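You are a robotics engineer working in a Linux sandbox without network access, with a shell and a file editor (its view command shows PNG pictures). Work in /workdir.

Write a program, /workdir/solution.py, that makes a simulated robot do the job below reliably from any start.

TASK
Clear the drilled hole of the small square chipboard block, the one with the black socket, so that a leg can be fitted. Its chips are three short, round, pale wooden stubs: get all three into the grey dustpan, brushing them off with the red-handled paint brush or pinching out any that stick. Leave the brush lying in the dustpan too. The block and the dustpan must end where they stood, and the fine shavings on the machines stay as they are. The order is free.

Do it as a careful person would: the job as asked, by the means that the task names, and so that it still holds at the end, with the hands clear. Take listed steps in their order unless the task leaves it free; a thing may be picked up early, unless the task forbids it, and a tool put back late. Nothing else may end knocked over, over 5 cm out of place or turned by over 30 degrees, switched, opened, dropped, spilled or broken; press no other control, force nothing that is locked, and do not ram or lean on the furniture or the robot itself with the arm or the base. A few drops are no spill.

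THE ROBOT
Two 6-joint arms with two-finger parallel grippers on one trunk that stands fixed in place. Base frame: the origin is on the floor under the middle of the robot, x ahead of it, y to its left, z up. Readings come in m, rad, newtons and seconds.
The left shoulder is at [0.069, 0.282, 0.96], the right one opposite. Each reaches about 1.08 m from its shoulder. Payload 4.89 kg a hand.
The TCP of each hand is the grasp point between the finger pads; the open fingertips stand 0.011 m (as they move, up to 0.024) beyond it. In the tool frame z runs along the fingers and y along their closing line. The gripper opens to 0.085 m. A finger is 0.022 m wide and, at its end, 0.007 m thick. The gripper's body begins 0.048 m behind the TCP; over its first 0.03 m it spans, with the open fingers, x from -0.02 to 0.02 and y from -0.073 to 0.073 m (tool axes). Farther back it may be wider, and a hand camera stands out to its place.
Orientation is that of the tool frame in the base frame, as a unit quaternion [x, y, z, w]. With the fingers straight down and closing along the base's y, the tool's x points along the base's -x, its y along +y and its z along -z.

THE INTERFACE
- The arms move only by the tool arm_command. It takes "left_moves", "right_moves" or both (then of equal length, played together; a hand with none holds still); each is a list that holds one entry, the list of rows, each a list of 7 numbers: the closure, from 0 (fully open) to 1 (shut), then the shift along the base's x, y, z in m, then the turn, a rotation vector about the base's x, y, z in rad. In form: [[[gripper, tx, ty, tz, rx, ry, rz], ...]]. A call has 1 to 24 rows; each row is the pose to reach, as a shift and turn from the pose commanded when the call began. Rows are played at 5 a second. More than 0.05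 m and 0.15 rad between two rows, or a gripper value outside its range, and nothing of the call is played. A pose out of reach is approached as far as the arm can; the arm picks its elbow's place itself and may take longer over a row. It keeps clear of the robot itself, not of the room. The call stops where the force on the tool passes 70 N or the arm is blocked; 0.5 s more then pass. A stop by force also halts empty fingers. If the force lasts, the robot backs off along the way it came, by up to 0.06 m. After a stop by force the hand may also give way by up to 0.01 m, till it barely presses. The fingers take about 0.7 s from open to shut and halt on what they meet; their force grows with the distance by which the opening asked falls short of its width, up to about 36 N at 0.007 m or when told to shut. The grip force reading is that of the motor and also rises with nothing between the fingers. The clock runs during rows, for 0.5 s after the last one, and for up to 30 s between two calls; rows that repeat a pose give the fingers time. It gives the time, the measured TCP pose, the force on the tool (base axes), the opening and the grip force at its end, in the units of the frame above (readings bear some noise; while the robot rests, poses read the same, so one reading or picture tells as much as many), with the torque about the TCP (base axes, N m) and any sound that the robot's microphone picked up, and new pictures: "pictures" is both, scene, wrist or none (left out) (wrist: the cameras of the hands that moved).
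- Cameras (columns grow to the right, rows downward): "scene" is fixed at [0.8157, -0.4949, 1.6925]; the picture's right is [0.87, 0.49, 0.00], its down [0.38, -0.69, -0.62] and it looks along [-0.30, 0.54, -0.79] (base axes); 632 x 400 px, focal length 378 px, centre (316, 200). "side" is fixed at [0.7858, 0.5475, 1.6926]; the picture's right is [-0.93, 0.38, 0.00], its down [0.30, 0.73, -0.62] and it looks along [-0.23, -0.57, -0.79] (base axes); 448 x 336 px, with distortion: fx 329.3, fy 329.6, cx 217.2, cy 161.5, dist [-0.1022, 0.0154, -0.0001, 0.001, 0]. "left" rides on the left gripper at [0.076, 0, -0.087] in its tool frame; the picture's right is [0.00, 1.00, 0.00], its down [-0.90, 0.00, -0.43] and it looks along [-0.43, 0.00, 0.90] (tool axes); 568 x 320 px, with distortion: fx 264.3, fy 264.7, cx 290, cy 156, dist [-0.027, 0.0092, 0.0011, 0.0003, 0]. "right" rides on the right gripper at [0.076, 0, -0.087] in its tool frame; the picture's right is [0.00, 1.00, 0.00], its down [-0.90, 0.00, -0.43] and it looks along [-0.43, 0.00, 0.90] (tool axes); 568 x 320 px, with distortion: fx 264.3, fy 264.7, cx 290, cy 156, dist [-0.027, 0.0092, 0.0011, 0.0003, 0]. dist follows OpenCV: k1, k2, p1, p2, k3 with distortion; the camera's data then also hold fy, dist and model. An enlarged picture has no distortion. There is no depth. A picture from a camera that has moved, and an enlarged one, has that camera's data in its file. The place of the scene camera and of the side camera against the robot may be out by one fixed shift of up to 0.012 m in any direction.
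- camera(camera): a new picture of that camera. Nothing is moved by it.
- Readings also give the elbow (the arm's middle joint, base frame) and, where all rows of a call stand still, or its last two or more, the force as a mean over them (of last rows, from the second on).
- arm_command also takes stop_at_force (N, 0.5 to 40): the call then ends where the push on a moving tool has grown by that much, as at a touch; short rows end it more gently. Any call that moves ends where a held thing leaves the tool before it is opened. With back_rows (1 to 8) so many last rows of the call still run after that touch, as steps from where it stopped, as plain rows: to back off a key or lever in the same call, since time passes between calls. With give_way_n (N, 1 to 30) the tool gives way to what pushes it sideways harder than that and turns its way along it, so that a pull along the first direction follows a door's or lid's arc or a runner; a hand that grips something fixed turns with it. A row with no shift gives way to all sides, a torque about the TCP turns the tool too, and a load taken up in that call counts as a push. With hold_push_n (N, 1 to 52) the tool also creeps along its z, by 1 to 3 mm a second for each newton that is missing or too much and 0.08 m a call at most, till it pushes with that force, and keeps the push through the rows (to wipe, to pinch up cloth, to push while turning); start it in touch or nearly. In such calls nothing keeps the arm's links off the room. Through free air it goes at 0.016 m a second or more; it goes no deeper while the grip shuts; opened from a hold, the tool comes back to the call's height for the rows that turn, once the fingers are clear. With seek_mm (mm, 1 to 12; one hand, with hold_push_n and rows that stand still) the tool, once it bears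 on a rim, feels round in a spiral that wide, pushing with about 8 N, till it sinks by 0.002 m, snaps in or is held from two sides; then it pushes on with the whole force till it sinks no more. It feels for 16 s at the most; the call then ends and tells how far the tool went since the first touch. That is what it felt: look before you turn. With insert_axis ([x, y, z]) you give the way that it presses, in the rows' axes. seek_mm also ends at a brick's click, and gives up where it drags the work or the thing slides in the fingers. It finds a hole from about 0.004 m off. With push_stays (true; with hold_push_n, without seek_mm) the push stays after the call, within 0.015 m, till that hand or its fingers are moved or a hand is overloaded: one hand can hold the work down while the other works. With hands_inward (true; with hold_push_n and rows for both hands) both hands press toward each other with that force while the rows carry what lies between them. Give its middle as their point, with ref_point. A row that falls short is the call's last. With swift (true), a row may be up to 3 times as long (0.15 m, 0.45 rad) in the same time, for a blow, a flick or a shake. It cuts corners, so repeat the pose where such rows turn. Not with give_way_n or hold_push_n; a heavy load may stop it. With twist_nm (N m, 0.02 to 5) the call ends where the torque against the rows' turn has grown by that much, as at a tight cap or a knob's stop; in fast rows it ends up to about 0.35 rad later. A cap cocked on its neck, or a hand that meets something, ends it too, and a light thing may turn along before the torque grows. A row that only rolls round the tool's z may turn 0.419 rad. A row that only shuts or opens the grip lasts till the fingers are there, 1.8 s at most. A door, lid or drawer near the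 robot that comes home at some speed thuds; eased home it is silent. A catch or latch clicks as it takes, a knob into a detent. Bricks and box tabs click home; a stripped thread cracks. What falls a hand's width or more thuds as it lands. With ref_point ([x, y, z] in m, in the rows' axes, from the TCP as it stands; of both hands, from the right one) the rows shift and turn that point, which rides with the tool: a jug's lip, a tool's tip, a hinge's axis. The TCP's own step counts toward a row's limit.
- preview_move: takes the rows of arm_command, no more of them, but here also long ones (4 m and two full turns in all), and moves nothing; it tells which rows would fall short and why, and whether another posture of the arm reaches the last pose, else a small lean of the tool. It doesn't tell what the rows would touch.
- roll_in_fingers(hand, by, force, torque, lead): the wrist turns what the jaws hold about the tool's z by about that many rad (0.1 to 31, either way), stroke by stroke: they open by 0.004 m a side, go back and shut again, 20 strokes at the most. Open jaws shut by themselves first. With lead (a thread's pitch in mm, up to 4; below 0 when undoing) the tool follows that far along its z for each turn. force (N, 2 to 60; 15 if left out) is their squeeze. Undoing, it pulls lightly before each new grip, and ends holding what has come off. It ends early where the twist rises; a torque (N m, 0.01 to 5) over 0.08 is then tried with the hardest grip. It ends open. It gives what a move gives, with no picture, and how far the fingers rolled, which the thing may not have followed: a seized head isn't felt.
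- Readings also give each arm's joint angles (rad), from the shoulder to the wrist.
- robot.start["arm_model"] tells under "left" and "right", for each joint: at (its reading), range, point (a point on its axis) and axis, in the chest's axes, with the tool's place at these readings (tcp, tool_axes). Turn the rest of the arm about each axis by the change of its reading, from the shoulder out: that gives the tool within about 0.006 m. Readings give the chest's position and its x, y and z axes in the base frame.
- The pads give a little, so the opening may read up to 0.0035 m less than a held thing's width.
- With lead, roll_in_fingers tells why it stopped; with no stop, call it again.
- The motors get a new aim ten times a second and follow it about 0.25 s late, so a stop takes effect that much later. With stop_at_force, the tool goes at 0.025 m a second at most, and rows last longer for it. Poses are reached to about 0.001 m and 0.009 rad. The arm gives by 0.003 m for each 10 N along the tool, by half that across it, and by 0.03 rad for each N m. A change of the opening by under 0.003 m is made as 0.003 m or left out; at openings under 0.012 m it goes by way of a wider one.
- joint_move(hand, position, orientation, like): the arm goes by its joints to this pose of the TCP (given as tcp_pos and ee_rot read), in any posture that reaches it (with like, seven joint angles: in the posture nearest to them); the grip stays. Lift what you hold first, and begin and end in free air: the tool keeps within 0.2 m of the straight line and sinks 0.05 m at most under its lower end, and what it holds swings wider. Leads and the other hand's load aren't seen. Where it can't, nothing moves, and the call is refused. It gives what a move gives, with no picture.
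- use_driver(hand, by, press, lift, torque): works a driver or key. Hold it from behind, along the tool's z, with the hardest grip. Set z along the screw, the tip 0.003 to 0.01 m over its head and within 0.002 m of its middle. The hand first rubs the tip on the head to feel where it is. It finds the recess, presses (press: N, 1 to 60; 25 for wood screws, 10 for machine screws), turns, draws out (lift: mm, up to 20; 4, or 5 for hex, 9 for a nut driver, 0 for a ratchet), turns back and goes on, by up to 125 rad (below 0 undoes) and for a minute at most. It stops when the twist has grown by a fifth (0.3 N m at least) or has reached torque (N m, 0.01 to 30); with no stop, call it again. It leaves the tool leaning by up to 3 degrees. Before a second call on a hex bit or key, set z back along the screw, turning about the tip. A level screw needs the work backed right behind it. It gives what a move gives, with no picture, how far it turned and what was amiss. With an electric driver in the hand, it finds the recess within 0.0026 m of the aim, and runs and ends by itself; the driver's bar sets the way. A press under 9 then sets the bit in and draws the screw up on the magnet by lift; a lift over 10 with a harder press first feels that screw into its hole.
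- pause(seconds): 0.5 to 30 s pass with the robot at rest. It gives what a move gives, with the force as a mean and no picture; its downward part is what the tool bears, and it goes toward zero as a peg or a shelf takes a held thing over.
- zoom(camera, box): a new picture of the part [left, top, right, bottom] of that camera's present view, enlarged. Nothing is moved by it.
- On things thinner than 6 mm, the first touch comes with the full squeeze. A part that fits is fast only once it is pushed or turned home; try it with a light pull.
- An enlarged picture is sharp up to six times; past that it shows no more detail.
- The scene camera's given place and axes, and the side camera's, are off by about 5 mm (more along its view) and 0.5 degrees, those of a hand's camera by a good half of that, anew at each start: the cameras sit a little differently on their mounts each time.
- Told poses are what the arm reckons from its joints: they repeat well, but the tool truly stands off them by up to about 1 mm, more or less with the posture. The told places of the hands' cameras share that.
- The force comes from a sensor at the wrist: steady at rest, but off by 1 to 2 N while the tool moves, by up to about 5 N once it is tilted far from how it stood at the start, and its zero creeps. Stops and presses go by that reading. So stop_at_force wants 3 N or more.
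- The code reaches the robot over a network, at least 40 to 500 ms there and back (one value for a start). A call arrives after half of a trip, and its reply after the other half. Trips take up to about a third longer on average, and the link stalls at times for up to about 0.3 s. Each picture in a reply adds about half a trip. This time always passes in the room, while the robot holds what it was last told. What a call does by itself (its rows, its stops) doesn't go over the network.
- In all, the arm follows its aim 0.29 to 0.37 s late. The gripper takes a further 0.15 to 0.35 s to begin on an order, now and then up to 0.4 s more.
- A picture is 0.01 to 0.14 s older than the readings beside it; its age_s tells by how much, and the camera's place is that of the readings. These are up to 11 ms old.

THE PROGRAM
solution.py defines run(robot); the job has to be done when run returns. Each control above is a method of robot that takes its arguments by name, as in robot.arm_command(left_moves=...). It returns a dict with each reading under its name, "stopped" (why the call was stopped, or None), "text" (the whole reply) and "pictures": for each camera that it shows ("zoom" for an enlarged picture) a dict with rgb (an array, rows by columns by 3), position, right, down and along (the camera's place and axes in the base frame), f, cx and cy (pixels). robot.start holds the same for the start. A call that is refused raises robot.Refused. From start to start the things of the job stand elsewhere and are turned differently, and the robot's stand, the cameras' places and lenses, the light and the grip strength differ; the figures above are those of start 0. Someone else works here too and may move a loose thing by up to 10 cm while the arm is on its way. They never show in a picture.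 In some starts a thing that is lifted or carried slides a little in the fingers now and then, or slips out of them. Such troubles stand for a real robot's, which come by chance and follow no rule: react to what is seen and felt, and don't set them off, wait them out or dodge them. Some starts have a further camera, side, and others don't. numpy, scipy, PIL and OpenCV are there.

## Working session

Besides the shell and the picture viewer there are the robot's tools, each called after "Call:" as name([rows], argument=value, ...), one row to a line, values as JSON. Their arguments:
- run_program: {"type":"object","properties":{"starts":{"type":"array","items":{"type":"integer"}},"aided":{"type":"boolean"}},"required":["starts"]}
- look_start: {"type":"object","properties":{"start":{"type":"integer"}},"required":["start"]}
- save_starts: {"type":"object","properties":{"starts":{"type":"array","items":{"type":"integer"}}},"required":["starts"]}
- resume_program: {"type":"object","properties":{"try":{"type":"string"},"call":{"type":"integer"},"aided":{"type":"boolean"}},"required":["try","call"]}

Start 0 reads:
time: 0.0
left_tcp_pos: [0.5113, 0.3161, 1.2206]
left_ee_rot: [-0.001, 1.0, 0.0, 0.001]
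left_ft_force: [0.0, 0.0, 0.0]
left_moment: [0.0, 0.0, 0.0]
left_width: 0.0852
left_gripper_force: 0.0
left_joint angles: [-0.066, -0.096, 0.0, 1.463, 1.368, 1.571, -0.066]
left_elbow: [0.02, 0.41, 1.3831]
right_tcp_pos: [0.3828, -0.0653, 1.2043]
right_ee_rot: [0.001, 1.0, 0.0, 0.0]
right_ft_force: [0.0, 0.0, 0.0]
right_moment: [0.0, 0.0, 0.0]
right_width: 0.0852
right_gripper_force: 0.0
right_joint angles: [0.55, -0.063, 0.0, 1.475, 1.412, 1.571, 0.55]
right_elbow: [0.034, -0.4279, 1.384]
chest position: [0.0001, 0.0, 0.9599]
chest axes: [[1.0, -0.0002, 0.0], [0.0002, 1.0, 0.0], [0.0, 0.0, 1.0]]
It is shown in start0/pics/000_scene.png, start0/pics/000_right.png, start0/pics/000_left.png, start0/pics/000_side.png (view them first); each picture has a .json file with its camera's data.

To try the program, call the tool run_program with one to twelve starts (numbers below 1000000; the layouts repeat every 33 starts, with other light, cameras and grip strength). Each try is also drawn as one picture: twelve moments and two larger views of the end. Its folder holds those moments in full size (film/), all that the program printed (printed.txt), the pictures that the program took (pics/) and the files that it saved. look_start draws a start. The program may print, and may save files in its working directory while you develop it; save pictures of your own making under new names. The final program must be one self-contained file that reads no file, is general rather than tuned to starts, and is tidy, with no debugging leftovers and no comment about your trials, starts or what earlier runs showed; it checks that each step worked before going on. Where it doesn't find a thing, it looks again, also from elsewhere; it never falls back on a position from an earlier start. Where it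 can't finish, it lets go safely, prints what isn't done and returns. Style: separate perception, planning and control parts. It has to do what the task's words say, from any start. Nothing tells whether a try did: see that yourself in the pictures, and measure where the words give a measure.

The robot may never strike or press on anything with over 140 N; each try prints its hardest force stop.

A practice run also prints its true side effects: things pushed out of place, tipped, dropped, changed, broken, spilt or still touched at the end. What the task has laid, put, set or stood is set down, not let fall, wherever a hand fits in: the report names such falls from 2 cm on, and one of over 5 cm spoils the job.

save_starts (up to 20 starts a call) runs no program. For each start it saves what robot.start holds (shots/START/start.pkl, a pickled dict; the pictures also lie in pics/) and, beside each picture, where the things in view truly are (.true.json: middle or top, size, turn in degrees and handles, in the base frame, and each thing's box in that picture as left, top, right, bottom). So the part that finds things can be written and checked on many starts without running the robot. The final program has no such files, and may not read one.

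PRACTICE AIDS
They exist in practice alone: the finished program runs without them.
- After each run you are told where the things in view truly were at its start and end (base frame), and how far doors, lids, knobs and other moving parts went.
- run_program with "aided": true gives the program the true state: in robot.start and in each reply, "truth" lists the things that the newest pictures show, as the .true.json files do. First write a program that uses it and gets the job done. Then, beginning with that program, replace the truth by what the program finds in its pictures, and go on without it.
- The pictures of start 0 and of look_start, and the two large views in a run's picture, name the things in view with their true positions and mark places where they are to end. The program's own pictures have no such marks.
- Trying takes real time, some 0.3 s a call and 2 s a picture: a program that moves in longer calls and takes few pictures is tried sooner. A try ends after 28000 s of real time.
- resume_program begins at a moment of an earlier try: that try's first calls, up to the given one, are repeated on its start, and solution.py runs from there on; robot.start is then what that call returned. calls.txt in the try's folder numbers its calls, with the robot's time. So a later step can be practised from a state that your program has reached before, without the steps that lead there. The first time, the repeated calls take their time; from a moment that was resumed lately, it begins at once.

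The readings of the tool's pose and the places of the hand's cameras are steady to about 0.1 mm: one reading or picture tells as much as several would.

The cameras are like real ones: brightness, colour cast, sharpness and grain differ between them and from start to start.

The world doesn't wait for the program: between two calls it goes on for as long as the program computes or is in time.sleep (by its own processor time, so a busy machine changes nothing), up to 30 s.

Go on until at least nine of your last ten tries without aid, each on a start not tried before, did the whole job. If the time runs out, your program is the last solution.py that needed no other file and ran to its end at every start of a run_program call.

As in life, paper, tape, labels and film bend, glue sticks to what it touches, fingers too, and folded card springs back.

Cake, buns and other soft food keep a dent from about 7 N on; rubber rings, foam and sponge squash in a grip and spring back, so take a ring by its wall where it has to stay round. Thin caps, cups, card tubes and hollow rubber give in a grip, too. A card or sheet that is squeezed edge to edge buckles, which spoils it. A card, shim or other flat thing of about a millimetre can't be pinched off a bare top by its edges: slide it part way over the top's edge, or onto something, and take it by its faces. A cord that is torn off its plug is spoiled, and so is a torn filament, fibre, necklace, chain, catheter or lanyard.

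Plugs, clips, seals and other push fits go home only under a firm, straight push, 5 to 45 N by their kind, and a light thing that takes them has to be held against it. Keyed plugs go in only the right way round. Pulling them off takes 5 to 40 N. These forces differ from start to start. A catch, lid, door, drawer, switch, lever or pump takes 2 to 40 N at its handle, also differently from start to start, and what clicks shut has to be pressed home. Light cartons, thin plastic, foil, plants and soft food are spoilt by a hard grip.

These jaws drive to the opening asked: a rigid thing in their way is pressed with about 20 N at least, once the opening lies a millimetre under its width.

```bash
cd /workdir; ls -laR . | head -50; cat start0/pics/*.json; nproc; python3 -c "import cv2, scipy, numpy; print(cv2.__version__, scipy.__version__, numpy.__version__)"
```

```text
.:
total 16
drwxr-xr-x  4 agent agent 4096 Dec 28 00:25 .
drwxr-xr-x 22 root  root  4096 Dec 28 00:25 ..
drwxr-xr-x  2 agent agent 4096 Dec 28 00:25 pics
drwxr-xr-x  3 agent agent 4096 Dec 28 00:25 start0

./pics:
total 8
drwxr-xr-x 2 agent agent 4096 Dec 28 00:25 .
drwxr-xr-x 4 agent agent 4096 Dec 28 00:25 ..

./start0:
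total 12
drwxr-xr-x 3 agent agent 4096 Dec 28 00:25 .
drwxr-xr-x 4 agent agent 4096 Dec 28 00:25 ..
drwxr-xr-x 2 agent agent 4096 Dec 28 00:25 pics

./start0/pics:
total 1124
drwxr-xr-x 2 agent agent   4096 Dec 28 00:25 .
drwxr-xr-x 3 agent agent   4096 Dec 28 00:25 ..
-rw-r--r-- 1 agent agent    272 Jan  1  1970 000_left.json
-rw-r--r-- 1 agent agent 235103 Jan  1  1970 000_left.png
-rw-r--r-- 1 agent agent    274 Jan  1  1970 000_right.json
-rw-r--r-- 1 agent agent 281238 Jan  1  1970 000_right.png
-rw-r--r-- 1 agent agent    198 Jan  1  1970 000_scene.json
-rw-r--r-- 1 agent agent 350872 Jan  1  1970 000_scene.png
-rw-r--r-- 1 agent agent    274 Jan  1  1970 000_side.json
-rw-r--r-- 1 agent agent 251481 Jan  1  1970 000_side.png
{"position": [0.4351, 0.3163, 1.3084], "right": [-0.0023, 1.0, 0.0009], "down": [0.9018, 0.0018, 0.4321], "along": [0.4321, 0.0018, -0.9018], "f": 264.3, "cx": 290.0, "cy": 156.0, "fy": 264.7, "dist": [-0.027, 0.0092, 0.0011, 0.0003, 0], "model": "radial", "age_s": 0.025}{"position": [0.3068, -0.0651, 1.2914], "right": [-0.0003, 1.0, 0.0009], "down": [0.9025, -0.0001, 0.4306], "along": [0.4306, 0.0009, -0.9025], "f": 264.3, "cx": 290.0, "cy": 156.0, "fy": 264.7, "dist": [-0.027, 0.0092, 0.0011, 0.0003, 0], "model": "radial", "age_s": 0.045}{"position": [0.8157, -0.4949, 1.6925], "right": [0.8744, 0.4852, 0.0], "down": [0.3821, -0.6887, -0.6162], "along": [-0.2989, 0.5388, -0.7876], "f": 378.4, "cx": 316.0, "cy": 200.0, "age_s": 0.091}{"position": [0.7858, 0.5475, 1.6926], "right": [-0.9261, 0.3772, 0.0], "down": [0.2961, 0.727, -0.6195], "along": [-0.2337, -0.5738, -0.785], "f": 329.3, "cx": 217.2, "cy": 161.5, "fy": 329.6, "dist": [-0.1022, 0.0154, -0.0001, 0.001, 0], "model": "radial", "age_s": 0.105}2
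4.12.0 1.16.1 2.3.5
```

View /workdir/start0/pics/000_scene.png

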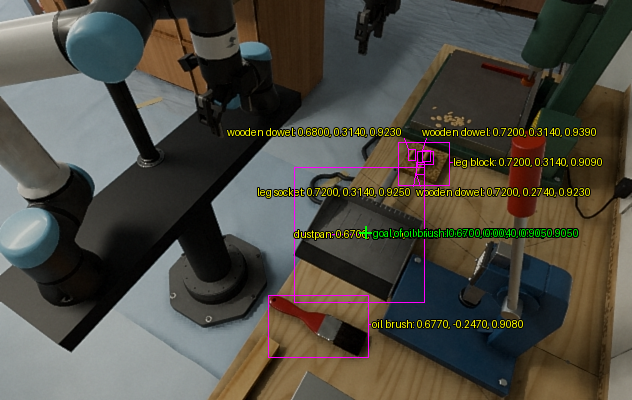

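View /workdir/start0/pics/000_right.png

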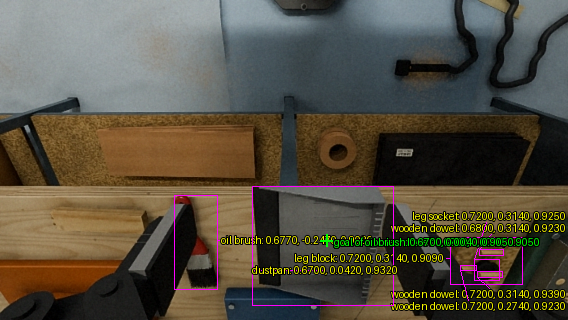

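View /workdir/start0/pics/000_left.png

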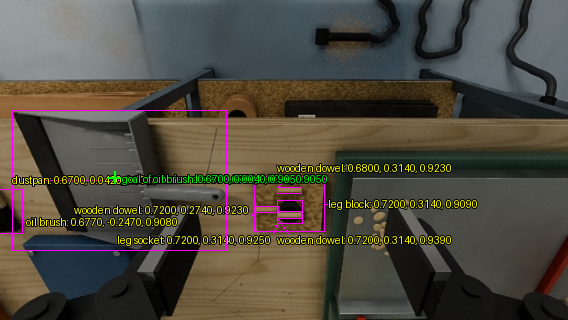

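View /workdir/start0/pics/000_side.png

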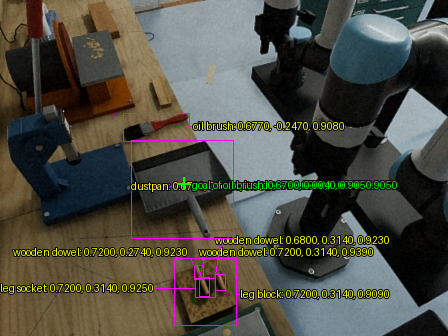

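Call:
save_starts(starts=[0,1,2,3,4,5,6,7,8,9,10,11,12,13,14,15,16,17,18,19])

```text
shots/0: start.pkl, pics/000_scene.true.json, pics/000_right.true.json, pics/000_left.true.json, pics/000_side.true.json
shots/1: start.pkl, pics/000_scene.true.json, pics/000_right.true.json, pics/000_left.true.json, pics/000_side.true.json
shots/2: start.pkl, pics/000_scene.true.json, pics/000_right.true.json, pics/000_left.true.json, pics/000_side.true.json
shots/3: start.pkl, pics/000_scene.true.json, pics/000_right.true.json, pics/000_left.true.json, pics/000_side.true.json
shots/4: start.pkl, pics/000_scene.true.json, pics/000_right.true.json, pics/000_left.true.json, pics/000_side.true.json
shots/5: start.pkl, pics/000_scene.true.json, pics/000_right.true.json, pics/000_left.true.json, pics/000_side.true.json
shots/6: start.pkl, pics/000_scene.true.json, pics/000_right.true.json, pics/000_left.true.json, pics/000_side.true.json
shots/7: start.pkl, pics/000_scene.true.json, pics/000_right.true.json, pics/000_left.true.json, pics/000_side.true.json
shots/8: start.pkl, pics/000_scene.true.json, pics/000_right.true.json, pics/000_left.true.json, pics/000_side.true.json
shots/9: start.pkl, pics/000_scene.true.json, pics/000_right.true.json, pics/000_left.true.json, pics/000_side.true.json
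shots/10: start.pkl, pics/000_scene.true.json, pics/000_right.true.json, pics/000_left.true.json, pics/000_side.true.json
shots/11: start.pkl, pics/000_scene.true.json, pics/000_right.true.json, pics/000_left.true.json, pics/000_side.true.json
shots/12: start.pkl, pics/000_scene.true.json, pics/000_right.true.json, pics/000_left.true.json, pics/000_side.true.json
shots/13: start.pkl, pics/000_scene.true.json, pics/000_right.true.json, pics/000_left.true.json, pics/000_side.true.json
shots/14: start.pkl, pics/000_scene.true.json, pics/000_right.true.json, pics/000_left.true.json, pics/000_side.true.json
shots/15: start.pkl, pics/000_scene.true.json, pics/000_right.true.json, pics/000_left.true.json, pics/000_side.true.json
shots/16: start.pkl, pics/000_scene.true.json, pics/000_right.true.json, pics/000_left.true.json, pics/000_side.true.json
shots/17: start.pkl, pics/000_scene.true.json, pics/000_right.true.json, pics/000_left.true.json, pics/000_side.true.json
shots/18: start.pkl, pics/000_scene.true.json, pics/000_right.true.json, pics/000_left.true.json, pics/000_side.true.json
shots/19: start.pkl, pics/000_scene.true.json, pics/000_right.true.json, pics/000_left.true.json, pics/000_side.true.json
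```

Call:
save_starts(starts=[20,21,22,23,24,25,26,27,28,29,30,31,32,33,34,35,36,37,38,39])

```text
shots/20: start.pkl, pics/000_scene.true.json, pics/000_right.true.json, pics/000_left.true.json, pics/000_side.true.json
shots/21: start.pkl, pics/000_scene.true.json, pics/000_right.true.json, pics/000_left.true.json, pics/000_side.true.json
shots/22: start.pkl, pics/000_scene.true.json, pics/000_right.true.json, pics/000_left.true.json, pics/000_side.true.json
shots/23: start.pkl, pics/000_scene.true.json, pics/000_right.true.json, pics/000_left.true.json, pics/000_side.true.json
shots/24: start.pkl, pics/000_scene.true.json, pics/000_right.true.json, pics/000_left.true.json, pics/000_side.true.json
shots/25: start.pkl, pics/000_scene.true.json, pics/000_right.true.json, pics/000_left.true.json, pics/000_side.true.json
shots/26: start.pkl, pics/000_scene.true.json, pics/000_right.true.json, pics/000_left.true.json, pics/000_side.true.json
shots/27: start.pkl, pics/000_scene.true.json, pics/000_right.true.json, pics/000_left.true.json, pics/000_side.true.json
shots/28: start.pkl, pics/000_scene.true.json, pics/000_right.true.json, pics/000_left.true.json, pics/000_side.true.json
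shots/29: start.pkl, pics/000_scene.true.json, pics/000_right.true.json, pics/000_left.true.json, pics/000_side.true.json
shots/30: start.pkl, pics/000_scene.true.json, pics/000_right.true.json, pics/000_left.true.json, pics/000_side.true.json
shots/31: start.pkl, pics/000_scene.true.json, pics/000_right.true.json, pics/000_left.true.json, pics/000_side.true.json
shots/32: start.pkl, pics/000_scene.true.json, pics/000_right.true.json, pics/000_left.true.json, pics/000_side.true.json
shots/33: start.pkl, pics/000_scene.true.json, pics/000_right.true.json, pics/000_left.true.json, pics/000_side.true.json
shots/34: start.pkl, pics/000_scene.true.json, pics/000_right.true.json, pics/000_left.true.json, pics/000_side.true.json
shots/35: start.pkl, pics/000_scene.true.json, pics/000_right.true.json, pics/000_left.true.json, pics/000_side.true.json
shots/36: start.pkl, pics/000_scene.true.json, pics/000_right.true.json, pics/000_left.true.json, pics/000_side.true.json
shots/37: start.pkl, pics/000_scene.true.json, pics/000_right.true.json, pics/000_left.true.json, pics/000_side.true.json
shots/38: start.pkl, pics/000_scene.true.json, pics/000_right.true.json, pics/000_left.true.json, pics/000_side.true.json
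shots/39: start.pkl, pics/000_scene.true.json, pics/000_right.true.json, pics/000_left.true.json, pics/000_side.true.json
```

```bash
cd /workdir; ls -R shots/0; cat shots/0/pics/000_scene.true.json; echo; python3 -c "
import pickle
d=pickle.load(open('shots/0/start.pkl','rb'))
for k,v in d.items():
    if k!='pictures': print(k, v)
for k,v in d['pictures'].items():
    print(k, {a:(b if a!='rgb' else b.shape) for a,b in v.items()})
"
```

```text
shots/0:
pics
start.pkl

shots/0/pics:
000_left.json
000_left.png
000_left.true.json
000_right.json
000_right.png
000_right.true.json
000_scene.json
000_scene.png
000_scene.true.json
000_side.json
000_side.png
000_side.true.json
{"time_s": 0.0, "things": [{"name": "wooden dowel", "centre": [0.72, 0.314, 0.939], "size": [0.04, 0.01, 0.01], "yaw": -90.0, "tilt": 0, "foot_top_z": [0.934, 0.944], "box": [422, 150, 430, 161]}, {"name": "dustpan", "top": [0.67, 0.004, 0.905], "size": [0.143, 0.202], "yaw": -90.0}, {"name": "wooden dowel", "centre": [0.72, 0.274, 0.923], "size": [0.04, 0.01, 0.01], "yaw": -90.0, "tilt": 0, "foot_top_z": [0.918, 0.928], "box": [416, 162, 424, 174]}, {"name": "wooden dowel", "centre": [0.68, 0.314, 0.923], "size": [0.04, 0.01, 0.01], "yaw": -90.0, "tilt": 0, "foot_top_z": [0.918, 0.928], "box": [408, 149, 415, 160]}, {"name": "oil brush", "centre": [0.677, -0.247, 0.908], "size": [0.22, 0.051, 0.017], "yaw": 3.0, "tilt": 0, "foot_top_z": [0.9, 0.917], "handles": [[0.613, -0.25, 0.908]], "box": [268, 295, 368, 357]}, {"name": "leg socket", "centre": [0.72, 0.314, 0.925], "moves": "slides", "axis": [0.0, 0.0, -1.0], "now": 0.0, "shut_open": [0.0, 0.012], "box": [417, 151, 433, 164]}, {"name": "leg block", "centre": [0.72, 0.314, 0.909], "size": [0.12, 0.11, 0.018], "yaw": -90.0, "tilt": 0, "foot_top_z":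 [0.9, 0.918], "box": [398, 142, 449, 185]}, {"name": "dustpan", "centre": [0.67, 0.042, 0.932], "size": [0.343, 0.245, 0.064], "yaw": -90.0, "tilt": 0, "foot_top_z": [0.9, 0.964], "handles": [[0.67, 0.16, 0.949]], "box": [294, 167, 424, 302]}]}
stopped None
text time: 0.0
left_tcp_pos: [0.5113, 0.3161, 1.2206]
left_ee_rot: [-0.001, 1.0, 0.0, 0.001]
left_ft_force: [0.0, 0.0, 0.0]
left_moment: [0.0, 0.0, 0.0]
left_width: 0.0852
left_gripper_force: 0.0
left_joint angles: [-0.066, -0.096, 0.0, 1.463, 1.368, 1.571, -0.066]
left_elbow: [0.02, 0.41, 1.3831]
right_tcp_pos: [0.3828, -0.0653, 1.2043]
right_ee_rot: [0.001, 1.0, 0.0, 0.0]
right_ft_force: [0.0, 0.0, 0.0]
right_moment: [0.0, 0.0, 0.0]
right_width: 0.0852
right_gripper_force: 0.0
right_joint angles: [0.55, -0.063, 0.0, 1.475, 1.412, 1.571, 0.55]
right_elbow: [0.034, -0.4279, 1.384]
chest position: [0.0001, 0.0, 0.9599]
chest axes: [[1.0, -0.0002, 0.0], [0.0002, 1.0, 0.0], [0.0, 0.0, 1.0]]
time 0.0
left_tcp_pos [0.5113, 0.3161, 1.2206]
left_ee_rot [-0.001, 1.0, 0.0, 0.001]
left_ft_force [0.0, 0.0, 0.0]
left_moment [0.0, 0.0, 0.0]
left_width 0.0852
left_gripper_force 0.0
left_joint angles [-0.066, -0.096, 0.0, 1.463, 1.368, 1.571, -0.066]
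left_elbow [0.02, 0.41, 1.3831]
right_tcp_pos [0.3828, -0.0653, 1.2043]
right_ee_rot [0.001, 1.0, 0.0, 0.0]
right_ft_force [0.0, 0.0, 0.0]
right_moment [0.0, 0.0, 0.0]
right_width 0.0852
right_gripper_force 0.0
right_joint angles [0.55, -0.063, 0.0, 1.475, 1.412, 1.571, 0.55]
right_elbow [0.034, -0.4279, 1.384]
chest position [0.0001, 0.0, 0.9599]
chest axes [[1.0, -0.0002, 0.0], [0.0002, 1.0, 0.0], [0.0, 0.0, 1.0]]
arm_model {'left': {'at': [-0.0672, -0.09669, 0.0, 1.46311, 1.36834, 1.57115, -0.06562], 'range': [[-2.96706, 2.96706], [-1.65806, 1.95477], [0.0, 0.0], [0.03491, 2.86234], [-1.15192, 4.76475], [-2.96706, 2.96706], [-3.05433, 3.05433]], 'point': [[0.06, 0.42, 0.0], [0.0693, 0.2823, 0.0], [0.0693, 0.2823, 0.0], [0.0195, 0.4103, 0.423], [0.4025, 0.436, 0.5026], [0.411, 0.3093, 0.5026], [0.511, 0.3161, 0.4027]], 'axis': [[0.0, 0.0, -1.0], [-0.0671, 0.9977, 0.0], [0.0, 0.0, 0.0], [-0.0671, 0.9977, 0.0], [0.0671, -0.9977, 0.0], [0.9977, 0.0671, 0.0018], [-0.0018, -0.0005, 1.0]], 'slides': [False, False, False, False, False, False, False], 'tcp': [0.5112, 0.3161, 0.2607], 'tool_axes': [[-1.0, -0.0015, -0.0018], [-0.0015, 1.0, 0.0005], [0.0018, 0.0005, -1.0]]}, 'right': {'at': [0.54926, -0.06283, 0.0, 1.47498, 1.41232, 1.5708, 0.54995], 'range': [[-2.96706, 2.96706], [-1.65806, 1.95477], [0.0, 0.0], [0.03491, 2.86234], [-1.15192, 4.76475], [-2.96706, 2.96706], [-3.05433, 3.05433]], 'point': [[0.06, -0.42, 0.0], [-0.012, -0.3023, 0.0], [-0.012, -0.3023, 0.0], [0.0336, -0.4279, 0.4242], [0.3637, -0.2259, 0.4861], [0.2974, -0.1175, 0.4861], [0.3827, -0.0653, 0.3861]], 'axis': [[0.0, 0.0, 1.0], [-0.5221, 0.8529, 0.0], [0.0, 0.0, 0.0], [-0.5221, 0.8529, 0.0], [0.5221, -0.8529, 0.0], [-0.8529, -0.5221, -0.0001], [0.0001, 0.0, -1.0]], 'slides': [False, False, False, False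, False, False, False], 'tcp': [0.3828, -0.0653, 0.244], 'tool_axes': [[-1.0, 0.0007, -0.0001], [0.0007, 1.0, 0.0], [0.0001, 0.0, -1.0]]}}
scene {'position': array([ 0.8157, -0.4949,  1.6925]), 'right': array([0.8744, 0.4852, 0.    ]), 'down': array([ 0.3821, -0.6887, -0.6162]), 'along': array([-0.2989,  0.5388, -0.7876]), 'f': 378.4, 'cx': 316.0, 'cy': 200.0, 'age_s': 0.091, 'rgb': (400, 632, 3)}
right {'position': array([ 0.3068, -0.0651,  1.2914]), 'right': array([-3.e-04,  1.e+00,  9.e-04]), 'down': array([ 9.025e-01, -1.000e-04,  4.306e-01]), 'along': array([ 4.306e-01,  9.000e-04, -9.025e-01]), 'f': 264.3, 'cx': 290.0, 'cy': 156.0, 'fy': 264.7, 'dist': array([-0.027 ,  0.0092,  0.0011,  0.0003,  0.    ]), 'model': 'radial', 'age_s': 0.045, 'rgb': (320, 568, 3)}
left {'position': array([0.4351, 0.3163, 1.3084]), 'right': array([-2.3e-03,  1.0e+00,  9.0e-04]), 'down': array([0.9018, 0.0018, 0.4321]), 'along': array([ 0.4321,  0.0018, -0.9018]), 'f': 264.3, 'cx': 290.0, 'cy': 156.0, 'fy': 264.7, 'dist': array([-0.027 ,  0.0092,  0.0011,  0.0003,  0.    ]), 'model': 'radial', 'age_s': 0.025, 'rgb': (320, 568, 3)}
side {'position': array([0.7858, 0.5475, 1.6926]), 'right': array([-0.9261,  0.3772,  0.    ]), 'down': array([ 0.2961,  0.727 , -0.6195]), 'along': array([-0.2337, -0.5738, -0.785 ]), 'f': 329.3, 'cx': 217.2, 'cy': 161.5, 'fy': 329.6, 'dist': array([-1.022e-01,  1.540e-02, -1.000e-04,  1.000e-03,  0.000e+00]), 'model': 'radial', 'age_s': 0.105, 'rgb': (336, 448, 3)}
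```

```bash
cd /workdir; cat > summ.py <<'E'
import json,pickle,glob,sys,numpy as np
for s in range(int(sys.argv[1]),int(sys.argv[2])):
    d=pickle.load(open(f'shots/{s}/start.pkl','rb'))
    th={}
    for f in glob.glob(f'shots/{s}/pics/*.true.json'):
        for t in json.load(open(f))['things']:
            th[(t['name'],str(t.get('centre',t.get('top'))))]=t
    print('==',s,list(d['pictures']), 'L',d['left_tcp_pos'],'R',d['right_tcp_pos'],'chest',d['chest position'])
    for k in sorted(th):
        t=th[k]
        if 'top' in t: continue
        print('   ',t['name'],t.get('centre',t.get('top')),t.get('size'),t.get('yaw'),t.get('tilt'),t.get('handles',''))
E
python3 summ.py 0 18
```

```text
== 0 ['scene', 'right', 'left', 'side'] L [0.5113, 0.3161, 1.2206] R [0.3828, -0.0653, 1.2043] chest [0.0001, 0.0, 0.9599]
    dustpan [0.67, 0.042, 0.932] [0.343, 0.245, 0.064] -90.0 0 [[0.67, 0.16, 0.949]]
    leg block [0.72, 0.314, 0.909] [0.12, 0.11, 0.018] -90.0 0 
    leg socket [0.72, 0.314, 0.925] None None None 
    oil brush [0.677, -0.247, 0.908] [0.22, 0.051, 0.017] 3.0 0 [[0.613, -0.25, 0.908]]
    wooden dowel [0.68, 0.314, 0.923] [0.04, 0.01, 0.01] -90.0 0 
    wooden dowel [0.72, 0.274, 0.923] [0.04, 0.01, 0.01] -90.0 0 
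    wooden dowel [0.72, 0.314, 0.939] [0.04, 0.01, 0.01] -90.0 0 
== 1 ['scene', 'right', 'left', 'side'] L [0.5236, 0.4229, 1.2346] R [0.5481, -0.1162, 1.1475] chest [-0.0001, 0.0, 0.9602]
    arbor press lever [0.961, -0.054, 1.315] None None None [[0.934, -0.055, 1.393]]
    arbor press ram [0.98, 0.0, 1.102] None None None 
    dustpan [0.72, 0.063, 0.932] [0.343, 0.245, 0.064] -90.0 0 [[0.72, 0.181, 0.949]]
    leg block [0.77, 0.335, 0.909] [0.12, 0.11, 0.018] -90.0 0 
    leg socket [0.77, 0.335, 0.925] None None None 
    oil brush [0.731, -0.198, 0.908] [0.22, 0.051, 0.017] 175.0 0 [[0.795, -0.204, 0.908]]
    pine filler strip [0.665, -0.385, 0.909] [0.16, 0.04, 0.018] -93.0 0 
    wooden dowel [0.73, 0.335, 0.923] [0.04, 0.01, 0.01] -90.0 0 
    wooden dowel [0.77, 0.295, 0.923] [0.04, 0.01, 0.01] -90.0 0 
    wooden dowel [0.77, 0.335, 0.939] [0.04, 0.01, 0.01] -90.0 0 
== 2 ['scene', 'right', 'left', 'side'] L [0.5821, 0.2956, 1.1737] R [0.5307, -0.1796, 1.1725] chest [-0.0001, 0.0001, 0.9601]
    dustpan [0.77, -0.025, 0.932] [0.343, 0.245, 0.064] -90.0 0 [[0.77, 0.094, 0.949]]
    leg block [0.82, 0.247, 0.909] [0.12, 0.11, 0.018] -90.0 0 
    leg socket [0.82, 0.247, 0.925] None None None 
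    oil brush [1.006, -0.272, 0.908] [0.22, 0.051, 0.017] 165.0 0 [[1.068, -0.289, 0.908]]
    pine filler strip [0.715, -0.473, 0.909] [0.16, 0.04, 0.018] -93.0 0 
    wooden dowel [0.78, 0.247, 0.923] [0.04, 0.01, 0.01] -90.0 0 
    wooden dowel [0.82, 0.207, 0.923] [0.04, 0.01, 0.01] -90.0 0 
    wooden dowel [0.82, 0.247, 0.939] [0.04, 0.01, 0.01] -90.0 0 
== 3 ['scene', 'right', 'left', 'side'] L [0.5091, 0.388, 1.2482] R [0.4687, -0.0661, 1.1731] chest [0.0001, -0.0, 0.96]
    dustpan [0.67, 0.122, 0.932] [0.343, 0.245, 0.064] -90.0 0 [[0.67, 0.24, 0.949]]
    leg block [0.72, 0.394, 0.909] [0.12, 0.11, 0.018] -90.0 0 
    leg socket [0.72, 0.394, 0.925] None None None 
    oil brush [0.766, -0.207, 0.908] [0.22, 0.051, 0.017] -16.0 0 [[0.704, -0.19, 0.908]]
    pine filler strip [0.615, -0.326, 0.909] [0.16, 0.04, 0.018] -93.0 0 
    wooden dowel [0.68, 0.394, 0.923] [0.04, 0.01, 0.01] -90.0 0 
    wooden dowel [0.72, 0.354, 0.923] [0.04, 0.01, 0.01] -90.0 0 
    wooden dowel [0.72, 0.394, 0.939] [0.04, 0.01, 0.01] -90.0 0 
== 4 ['scene', 'right', 'left', 'side'] L [0.4955, 0.2619, 1.2089] R [0.4382, -0.1828, 1.2256] chest [-0.0002, -0.0001, 0.9598]
    dustpan [0.72, -0.046, 0.932] [0.343, 0.245, 0.064] -90.0 0 [[0.72, 0.072, 0.949]]
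    leg block [0.77, 0.226, 0.909] [0.12, 0.11, 0.018] -90.0 0 
    leg socket [0.77, 0.226, 0.925] None None None 
    oil brush [0.869, -0.316, 0.908] [0.22, 0.051, 0.017] 176.0 0 [[0.933, -0.32, 0.908]]
    wooden dowel [0.73, 0.226, 0.923] [0.04, 0.01, 0.01] -90.0 0 
    wooden dowel [0.77, 0.186, 0.923] [0.04, 0.01, 0.01] -90.0 0 
    wooden dowel [0.77, 0.226, 0.939] [0.04, 0.01, 0.01] -90.0 0 
== 5 ['scene', 'right', 'left', 'side'] L [0.5371, 0.2669, 1.1558] R [0.458, -0.1228, 1.1974] chest [0.0001, 0.0, 0.96]
    dustpan [0.77, 0.048, 0.932] [0.343, 0.245, 0.064] -90.0 0 [[0.77, 0.167, 0.949]]
    leg block [0.82, 0.32, 0.909] [0.12, 0.11, 0.018] -90.0 0 
    leg socket [0.82, 0.32, 0.925] None None None 
    oil brush [0.865, -0.269, 0.908] [0.22, 0.051, 0.017] -164.0 0 [[0.927, -0.251, 0.908]]
    wooden dowel [0.78, 0.32, 0.923] [0.04, 0.01, 0.01] -90.0 0 
    wooden dowel [0.82, 0.28, 0.923] [0.04, 0.01, 0.01] -90.0 0 
    wooden dowel [0.82, 0.32, 0.939] [0.04, 0.01, 0.01] -90.0 0 
== 6 ['scene', 'right', 'left', 'side'] L [0.5605, 0.4429, 1.2117] R [0.3868, -0.0333, 1.1952] chest [0.0001, -0.0, 0.9601]
    dustpan [0.67, 0.117, 0.932] [0.343, 0.245, 0.064] -90.0 0 [[0.67, 0.235, 0.949]]
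    hinge borer lever [0.842, 0.663, 1.445] None None None [[0.727, 0.66, 1.51]]
    hinge borer switch [0.932, 0.55, 0.994] None None None [[0.926, 0.55, 0.991]]
    leg block [0.72, 0.389, 0.909] [0.12, 0.11, 0.018] -90.0 0 
    leg socket [0.72, 0.389, 0.925] None None None 
    oil brush [0.838, -0.126, 0.908] [0.22, 0.051, 0.017] -179.0 0 [[0.902, -0.125, 0.908]]
    wooden dowel [0.68, 0.389, 0.923] [0.04, 0.01, 0.01] -90.0 0 
    wooden dowel [0.72, 0.349, 0.923] [0.04, 0.01, 0.01] -90.0 0 
    wooden dowel [0.72, 0.389, 0.939] [0.04, 0.01, 0.01] -90.0 0 
== 7 ['scene', 'right', 'left', 'side'] L [0.4976, 0.2577, 1.1694] R [0.3812, -0.0765, 1.2255] chest [0.0002, -0.0, 0.9599]
    dustpan [0.72, 0.032, 0.932] [0.343, 0.245, 0.064] -90.0 0 [[0.72, 0.15, 0.949]]
    leg block [0.77, 0.304, 0.909] [0.12, 0.11, 0.018] -90.0 0 
    leg socket [0.77, 0.304, 0.925] None None None 
    oil brush [0.829, -0.226, 0.908] [0.22, 0.051, 0.017] 22.0 0 [[0.769, -0.251, 0.908]]
    wooden dowel [0.73, 0.304, 0.923] [0.04, 0.01, 0.01] -90.0 0 
    wooden dowel [0.77, 0.264, 0.923] [0.04, 0.01, 0.01] -90.0 0 
    wooden dowel [0.77, 0.304, 0.939] [0.04, 0.01, 0.01] -90.0 0 
== 8 ['scene', 'right', 'left', 'side'] L [0.4728, 0.3018, 1.1913] R [0.5354, -0.1662, 1.1621] chest [0.0, 0.0001, 0.9603]
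    dustpan [0.72, 0.016, 0.932] [0.343, 0.245, 0.064] -90.0 0 [[0.72, 0.135, 0.949]]
    leg block [0.77, 0.288, 0.909] [0.12, 0.11, 0.018] -90.0 0 
    leg socket [0.77, 0.288, 0.925] None None None 
    oil brush [0.708, -0.259, 0.908] [0.22, 0.051, 0.017] 156.0 0 [[0.767, -0.286, 0.908]]
    pine filler strip [0.665, -0.432, 0.909] [0.16, 0.04, 0.018] -93.0 0 
    wooden dowel [0.73, 0.288, 0.923] [0.04, 0.01, 0.01] -90.0 0 
    wooden dowel [0.77, 0.248, 0.923] [0.04, 0.01, 0.01] -90.0 0 
    wooden dowel [0.77, 0.288, 0.939] [0.04, 0.01, 0.01] -90.0 0 
== 9 ['scene', 'right', 'left', 'side'] L [0.5445, 0.3834, 1.1915] R [0.3859, -0.0358, 1.1984] chest [0.0002, 0.0, 0.96]
    leg block [0.82, 0.366, 0.909] [0.12, 0.11, 0.018] -90.0 0 
    leg socket [0.82, 0.366, 0.925] None None None 
    oil brush [0.82, -0.208, 0.908] [0.22, 0.051, 0.017] 111.0 0 [[0.843, -0.268, 0.908]]
    wooden dowel [0.78, 0.366, 0.923] [0.04, 0.01, 0.01] -90.0 0 
    wooden dowel [0.82, 0.326, 0.923] [0.04, 0.01, 0.01] -90.0 0 
    wooden dowel [0.82, 0.366, 0.939] [0.04, 0.01, 0.01] -90.0 0 
== 10 ['scene', 'right', 'left', 'side'] L [0.5842, 0.2855, 1.1584] R [0.3778, -0.0889, 1.2233] chest [0.0001, -0.0001, 0.9599]
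    dustpan [0.77, 0.028, 0.932] [0.343, 0.245, 0.064] -90.0 0 [[0.77, 0.146, 0.949]]
    leg block [0.82, 0.3, 0.909] [0.12, 0.11, 0.018] -90.0 0 
    leg socket [0.82, 0.3, 0.925] None None None 
    oil brush [0.804, -0.266, 0.908] [0.22, 0.051, 0.017] 2.0 0 [[0.74, -0.269, 0.908]]
    wooden dowel [0.78, 0.3, 0.923] [0.04, 0.01, 0.01] -90.0 0 
    wooden dowel [0.82, 0.26, 0.923] [0.04, 0.01, 0.01] -90.0 0 
    wooden dowel [0.82, 0.3, 0.939] [0.04, 0.01, 0.01] -90.0 0 
== 11 ['scene', 'right', 'left', 'side'] L [0.5015, 0.3943, 1.1618] R [0.4708, -0.0555, 1.1457] chest [0.0001, -0.0001, 0.96]
    dustpan [0.72, 0.085, 0.932] [0.343, 0.245, 0.064] -90.0 0 [[0.72, 0.203, 0.949]]
    leg block [0.77, 0.357, 0.909] [0.12, 0.11, 0.018] -90.0 0 
    leg socket [0.77, 0.357, 0.925] None None None 
    oil brush [0.712, -0.182, 0.908] [0.22, 0.051, 0.017] -146.0 0 [[0.765, -0.146, 0.908]]
    pine filler strip [0.665, -0.363, 0.909] [0.16, 0.04, 0.018] -93.0 0 
    wooden dowel [0.73, 0.357, 0.923] [0.04, 0.01, 0.01] -90.0 0 
    wooden dowel [0.77, 0.317, 0.923] [0.04, 0.01, 0.01] -90.0 0 
    wooden dowel [0.77, 0.357, 0.939] [0.04, 0.01, 0.01] -90.0 0 
== 12 ['scene', 'right', 'left', 'side'] L [0.4944, 0.2651, 1.2473] R [0.5409, -0.1466, 1.1588] chest [0.0001, -0.0, 0.96]
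    arbor press lever [0.961, -0.154, 1.315] None None None [[0.934, -0.155, 1.393]]
    arbor press ram [0.98, -0.1, 1.102] None None None 
    dustpan [0.72, -0.005, 0.932] [0.343, 0.245, 0.064] -90.0 0 [[0.72, 0.114, 0.949]]
    leg block [0.77, 0.267, 0.909] [0.12, 0.11, 0.018] -90.0 0 
    leg socket [0.77, 0.267, 0.925] None None None 
    oil brush [0.813, -0.315, 0.908] [0.22, 0.051, 0.017] -155.0 0 [[0.871, -0.287, 0.908]]
    pine filler strip [0.665, -0.453, 0.909] [0.16, 0.04, 0.018] -93.0 0 
    wooden dowel [0.73, 0.267, 0.923] [0.04, 0.01, 0.01] -90.0 0 
    wooden dowel [0.77, 0.227, 0.923] [0.04, 0.01, 0.01] -90.0 0 
    wooden dowel [0.77, 0.267, 0.939] [0.04, 0.01, 0.01] -90.0 0 
== 13 ['scene', 'right', 'left', 'side'] L [0.4896, 0.2727, 1.16] R [0.3787, -0.0877, 1.2366] chest [-0.0001, 0.0001, 0.9599]
    leg block [0.82, 0.316, 0.909] [0.12, 0.11, 0.018] -90.0 0 
    leg socket [0.82, 0.316, 0.925] None None None 
    oil brush [0.963, -0.261, 0.908] [0.22, 0.051, 0.017] 172.0 0 [[1.027, -0.27, 0.908]]
    wooden dowel [0.78, 0.316, 0.923] [0.04, 0.01, 0.01] -90.0 0 
    wooden dowel [0.82, 0.276, 0.923] [0.04, 0.01, 0.01] -90.0 0 
    wooden dowel [0.82, 0.316, 0.939] [0.04, 0.01, 0.01] -90.0 0 
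== 14 ['scene', 'right', 'left', 'side'] L [0.4666, 0.3113, 1.2143] R [0.5377, -0.1577, 1.1763] chest [-0.0, 0.0001, 0.96]
    dustpan [0.77, 0.027, 0.932] [0.343, 0.245, 0.064] -90.0 0 [[0.77, 0.145, 0.949]]
    oil brush [0.898, -0.252, 0.908] [0.22, 0.051, 0.017] 33.0 0 [[0.844, -0.287, 0.908]]
    pine filler strip [0.715, -0.421, 0.909] [0.16, 0.04, 0.018] -93.0 0 
    wooden dowel [0.78, 0.299, 0.923] [0.04, 0.01, 0.01] -90.0 0 
    wooden dowel [0.82, 0.259, 0.923] [0.04, 0.01, 0.01] -90.0 0 
    wooden dowel [0.82, 0.299, 0.939] [0.04, 0.01, 0.01] -90.0 0 
== 15 ['scene', 'right', 'left', 'side'] L [0.5454, 0.444, 1.1997] R [0.377, -0.0926, 1.2442] chest [0.0001, -0.0001, 0.96]
    leg block [0.82, 0.381, 0.909] [0.12, 0.11, 0.018] -90.0 0 
    leg socket [0.82, 0.381, 0.925] None None None 
    oil brush [0.84, -0.17, 0.908] [0.22, 0.051, 0.017] 24.0 0 [[0.781, -0.196, 0.908]]
    wooden dowel [0.78, 0.381, 0.923] [0.04, 0.01, 0.01] -90.0 0 
    wooden dowel [0.82, 0.341, 0.923] [0.04, 0.01, 0.01] -90.0 0 
    wooden dowel [0.82, 0.381, 0.939] [0.04, 0.01, 0.01] -90.0 0 
== 16 ['scene', 'right', 'left', 'side'] L [0.4984, 0.2565, 1.2128] R [0.3732, -0.1054, 1.2388] chest [0.0002, 0.0001, 0.9599]
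    leg block [0.82, 0.28, 0.909] [0.12, 0.11, 0.018] -90.0 0 
    leg socket [0.82, 0.28, 0.925] None None None 
    oil brush [0.804, -0.233, 0.908] [0.22, 0.051, 0.017] -3.0 0 [[0.74, -0.23, 0.908]]
    wooden dowel [0.78, 0.28, 0.923] [0.04, 0.01, 0.01] -90.0 0 
    wooden dowel [0.82, 0.24, 0.923] [0.04, 0.01, 0.01] -90.0 0 
    wooden dowel [0.82, 0.28, 0.939] [0.04, 0.01, 0.01] -90.0 0 
== 17 ['scene', 'right', 'left', 'side'] L [0.469, 0.3058, 1.1999] R [0.5455, -0.1289, 1.1478] chest [0.0001, 0.0001, 0.96]
    arbor press lever [0.961, -0.104, 1.315] None None None [[0.934, -0.105, 1.393]]
    arbor press ram [0.98, -0.05, 1.102] None None None 
    dustpan [0.72, 0.078, 0.932] [0.343, 0.245, 0.064] -90.0 0 [[0.72, 0.197, 0.949]]
    leg block [0.77, 0.35, 0.909] [0.12, 0.11, 0.018] -90.0 0 
    leg socket [0.77, 0.35, 0.925] None None None 
    oil brush [0.885, -0.263, 0.908] [0.22, 0.051, 0.017] 2.0 0 [[0.821, -0.265, 0.908]]
    pine filler strip [0.665, -0.37, 0.909] [0.16, 0.04, 0.018] -93.0 0 
    wooden dowel [0.73, 0.35, 0.923] [0.04, 0.01, 0.01] -90.0 0 
    wooden dowel [0.77, 0.31, 0.923] [0.04, 0.01, 0.01] -90.0 0 
    wooden dowel [0.77, 0.35, 0.939] [0.04, 0.01, 0.01] -90.0 0 
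```

```bash
cd /workdir; python3 -c "
import cv2,numpy as np,pickle
for k in range(3):
    ims=[]
    for s in range(k*12,k*12+12):
        d=pickle.load(open(f'shots/{s}/start.pkl','rb'))
        im=d['pictures']['scene']['rgb'][:,:,::-1].copy()
        im=cv2.resize(im,(632,400))
        cv2.putText(im,str(s),(5,25),0,1,(0,255,255),2)
        ims.append(im)
    cv2.imwrite(f'pics/m{k}.png',np.vstack([np.hstack(ims[i*3:i*3+3]) for i in range(4)]))
"
```

```text
(no output)
```

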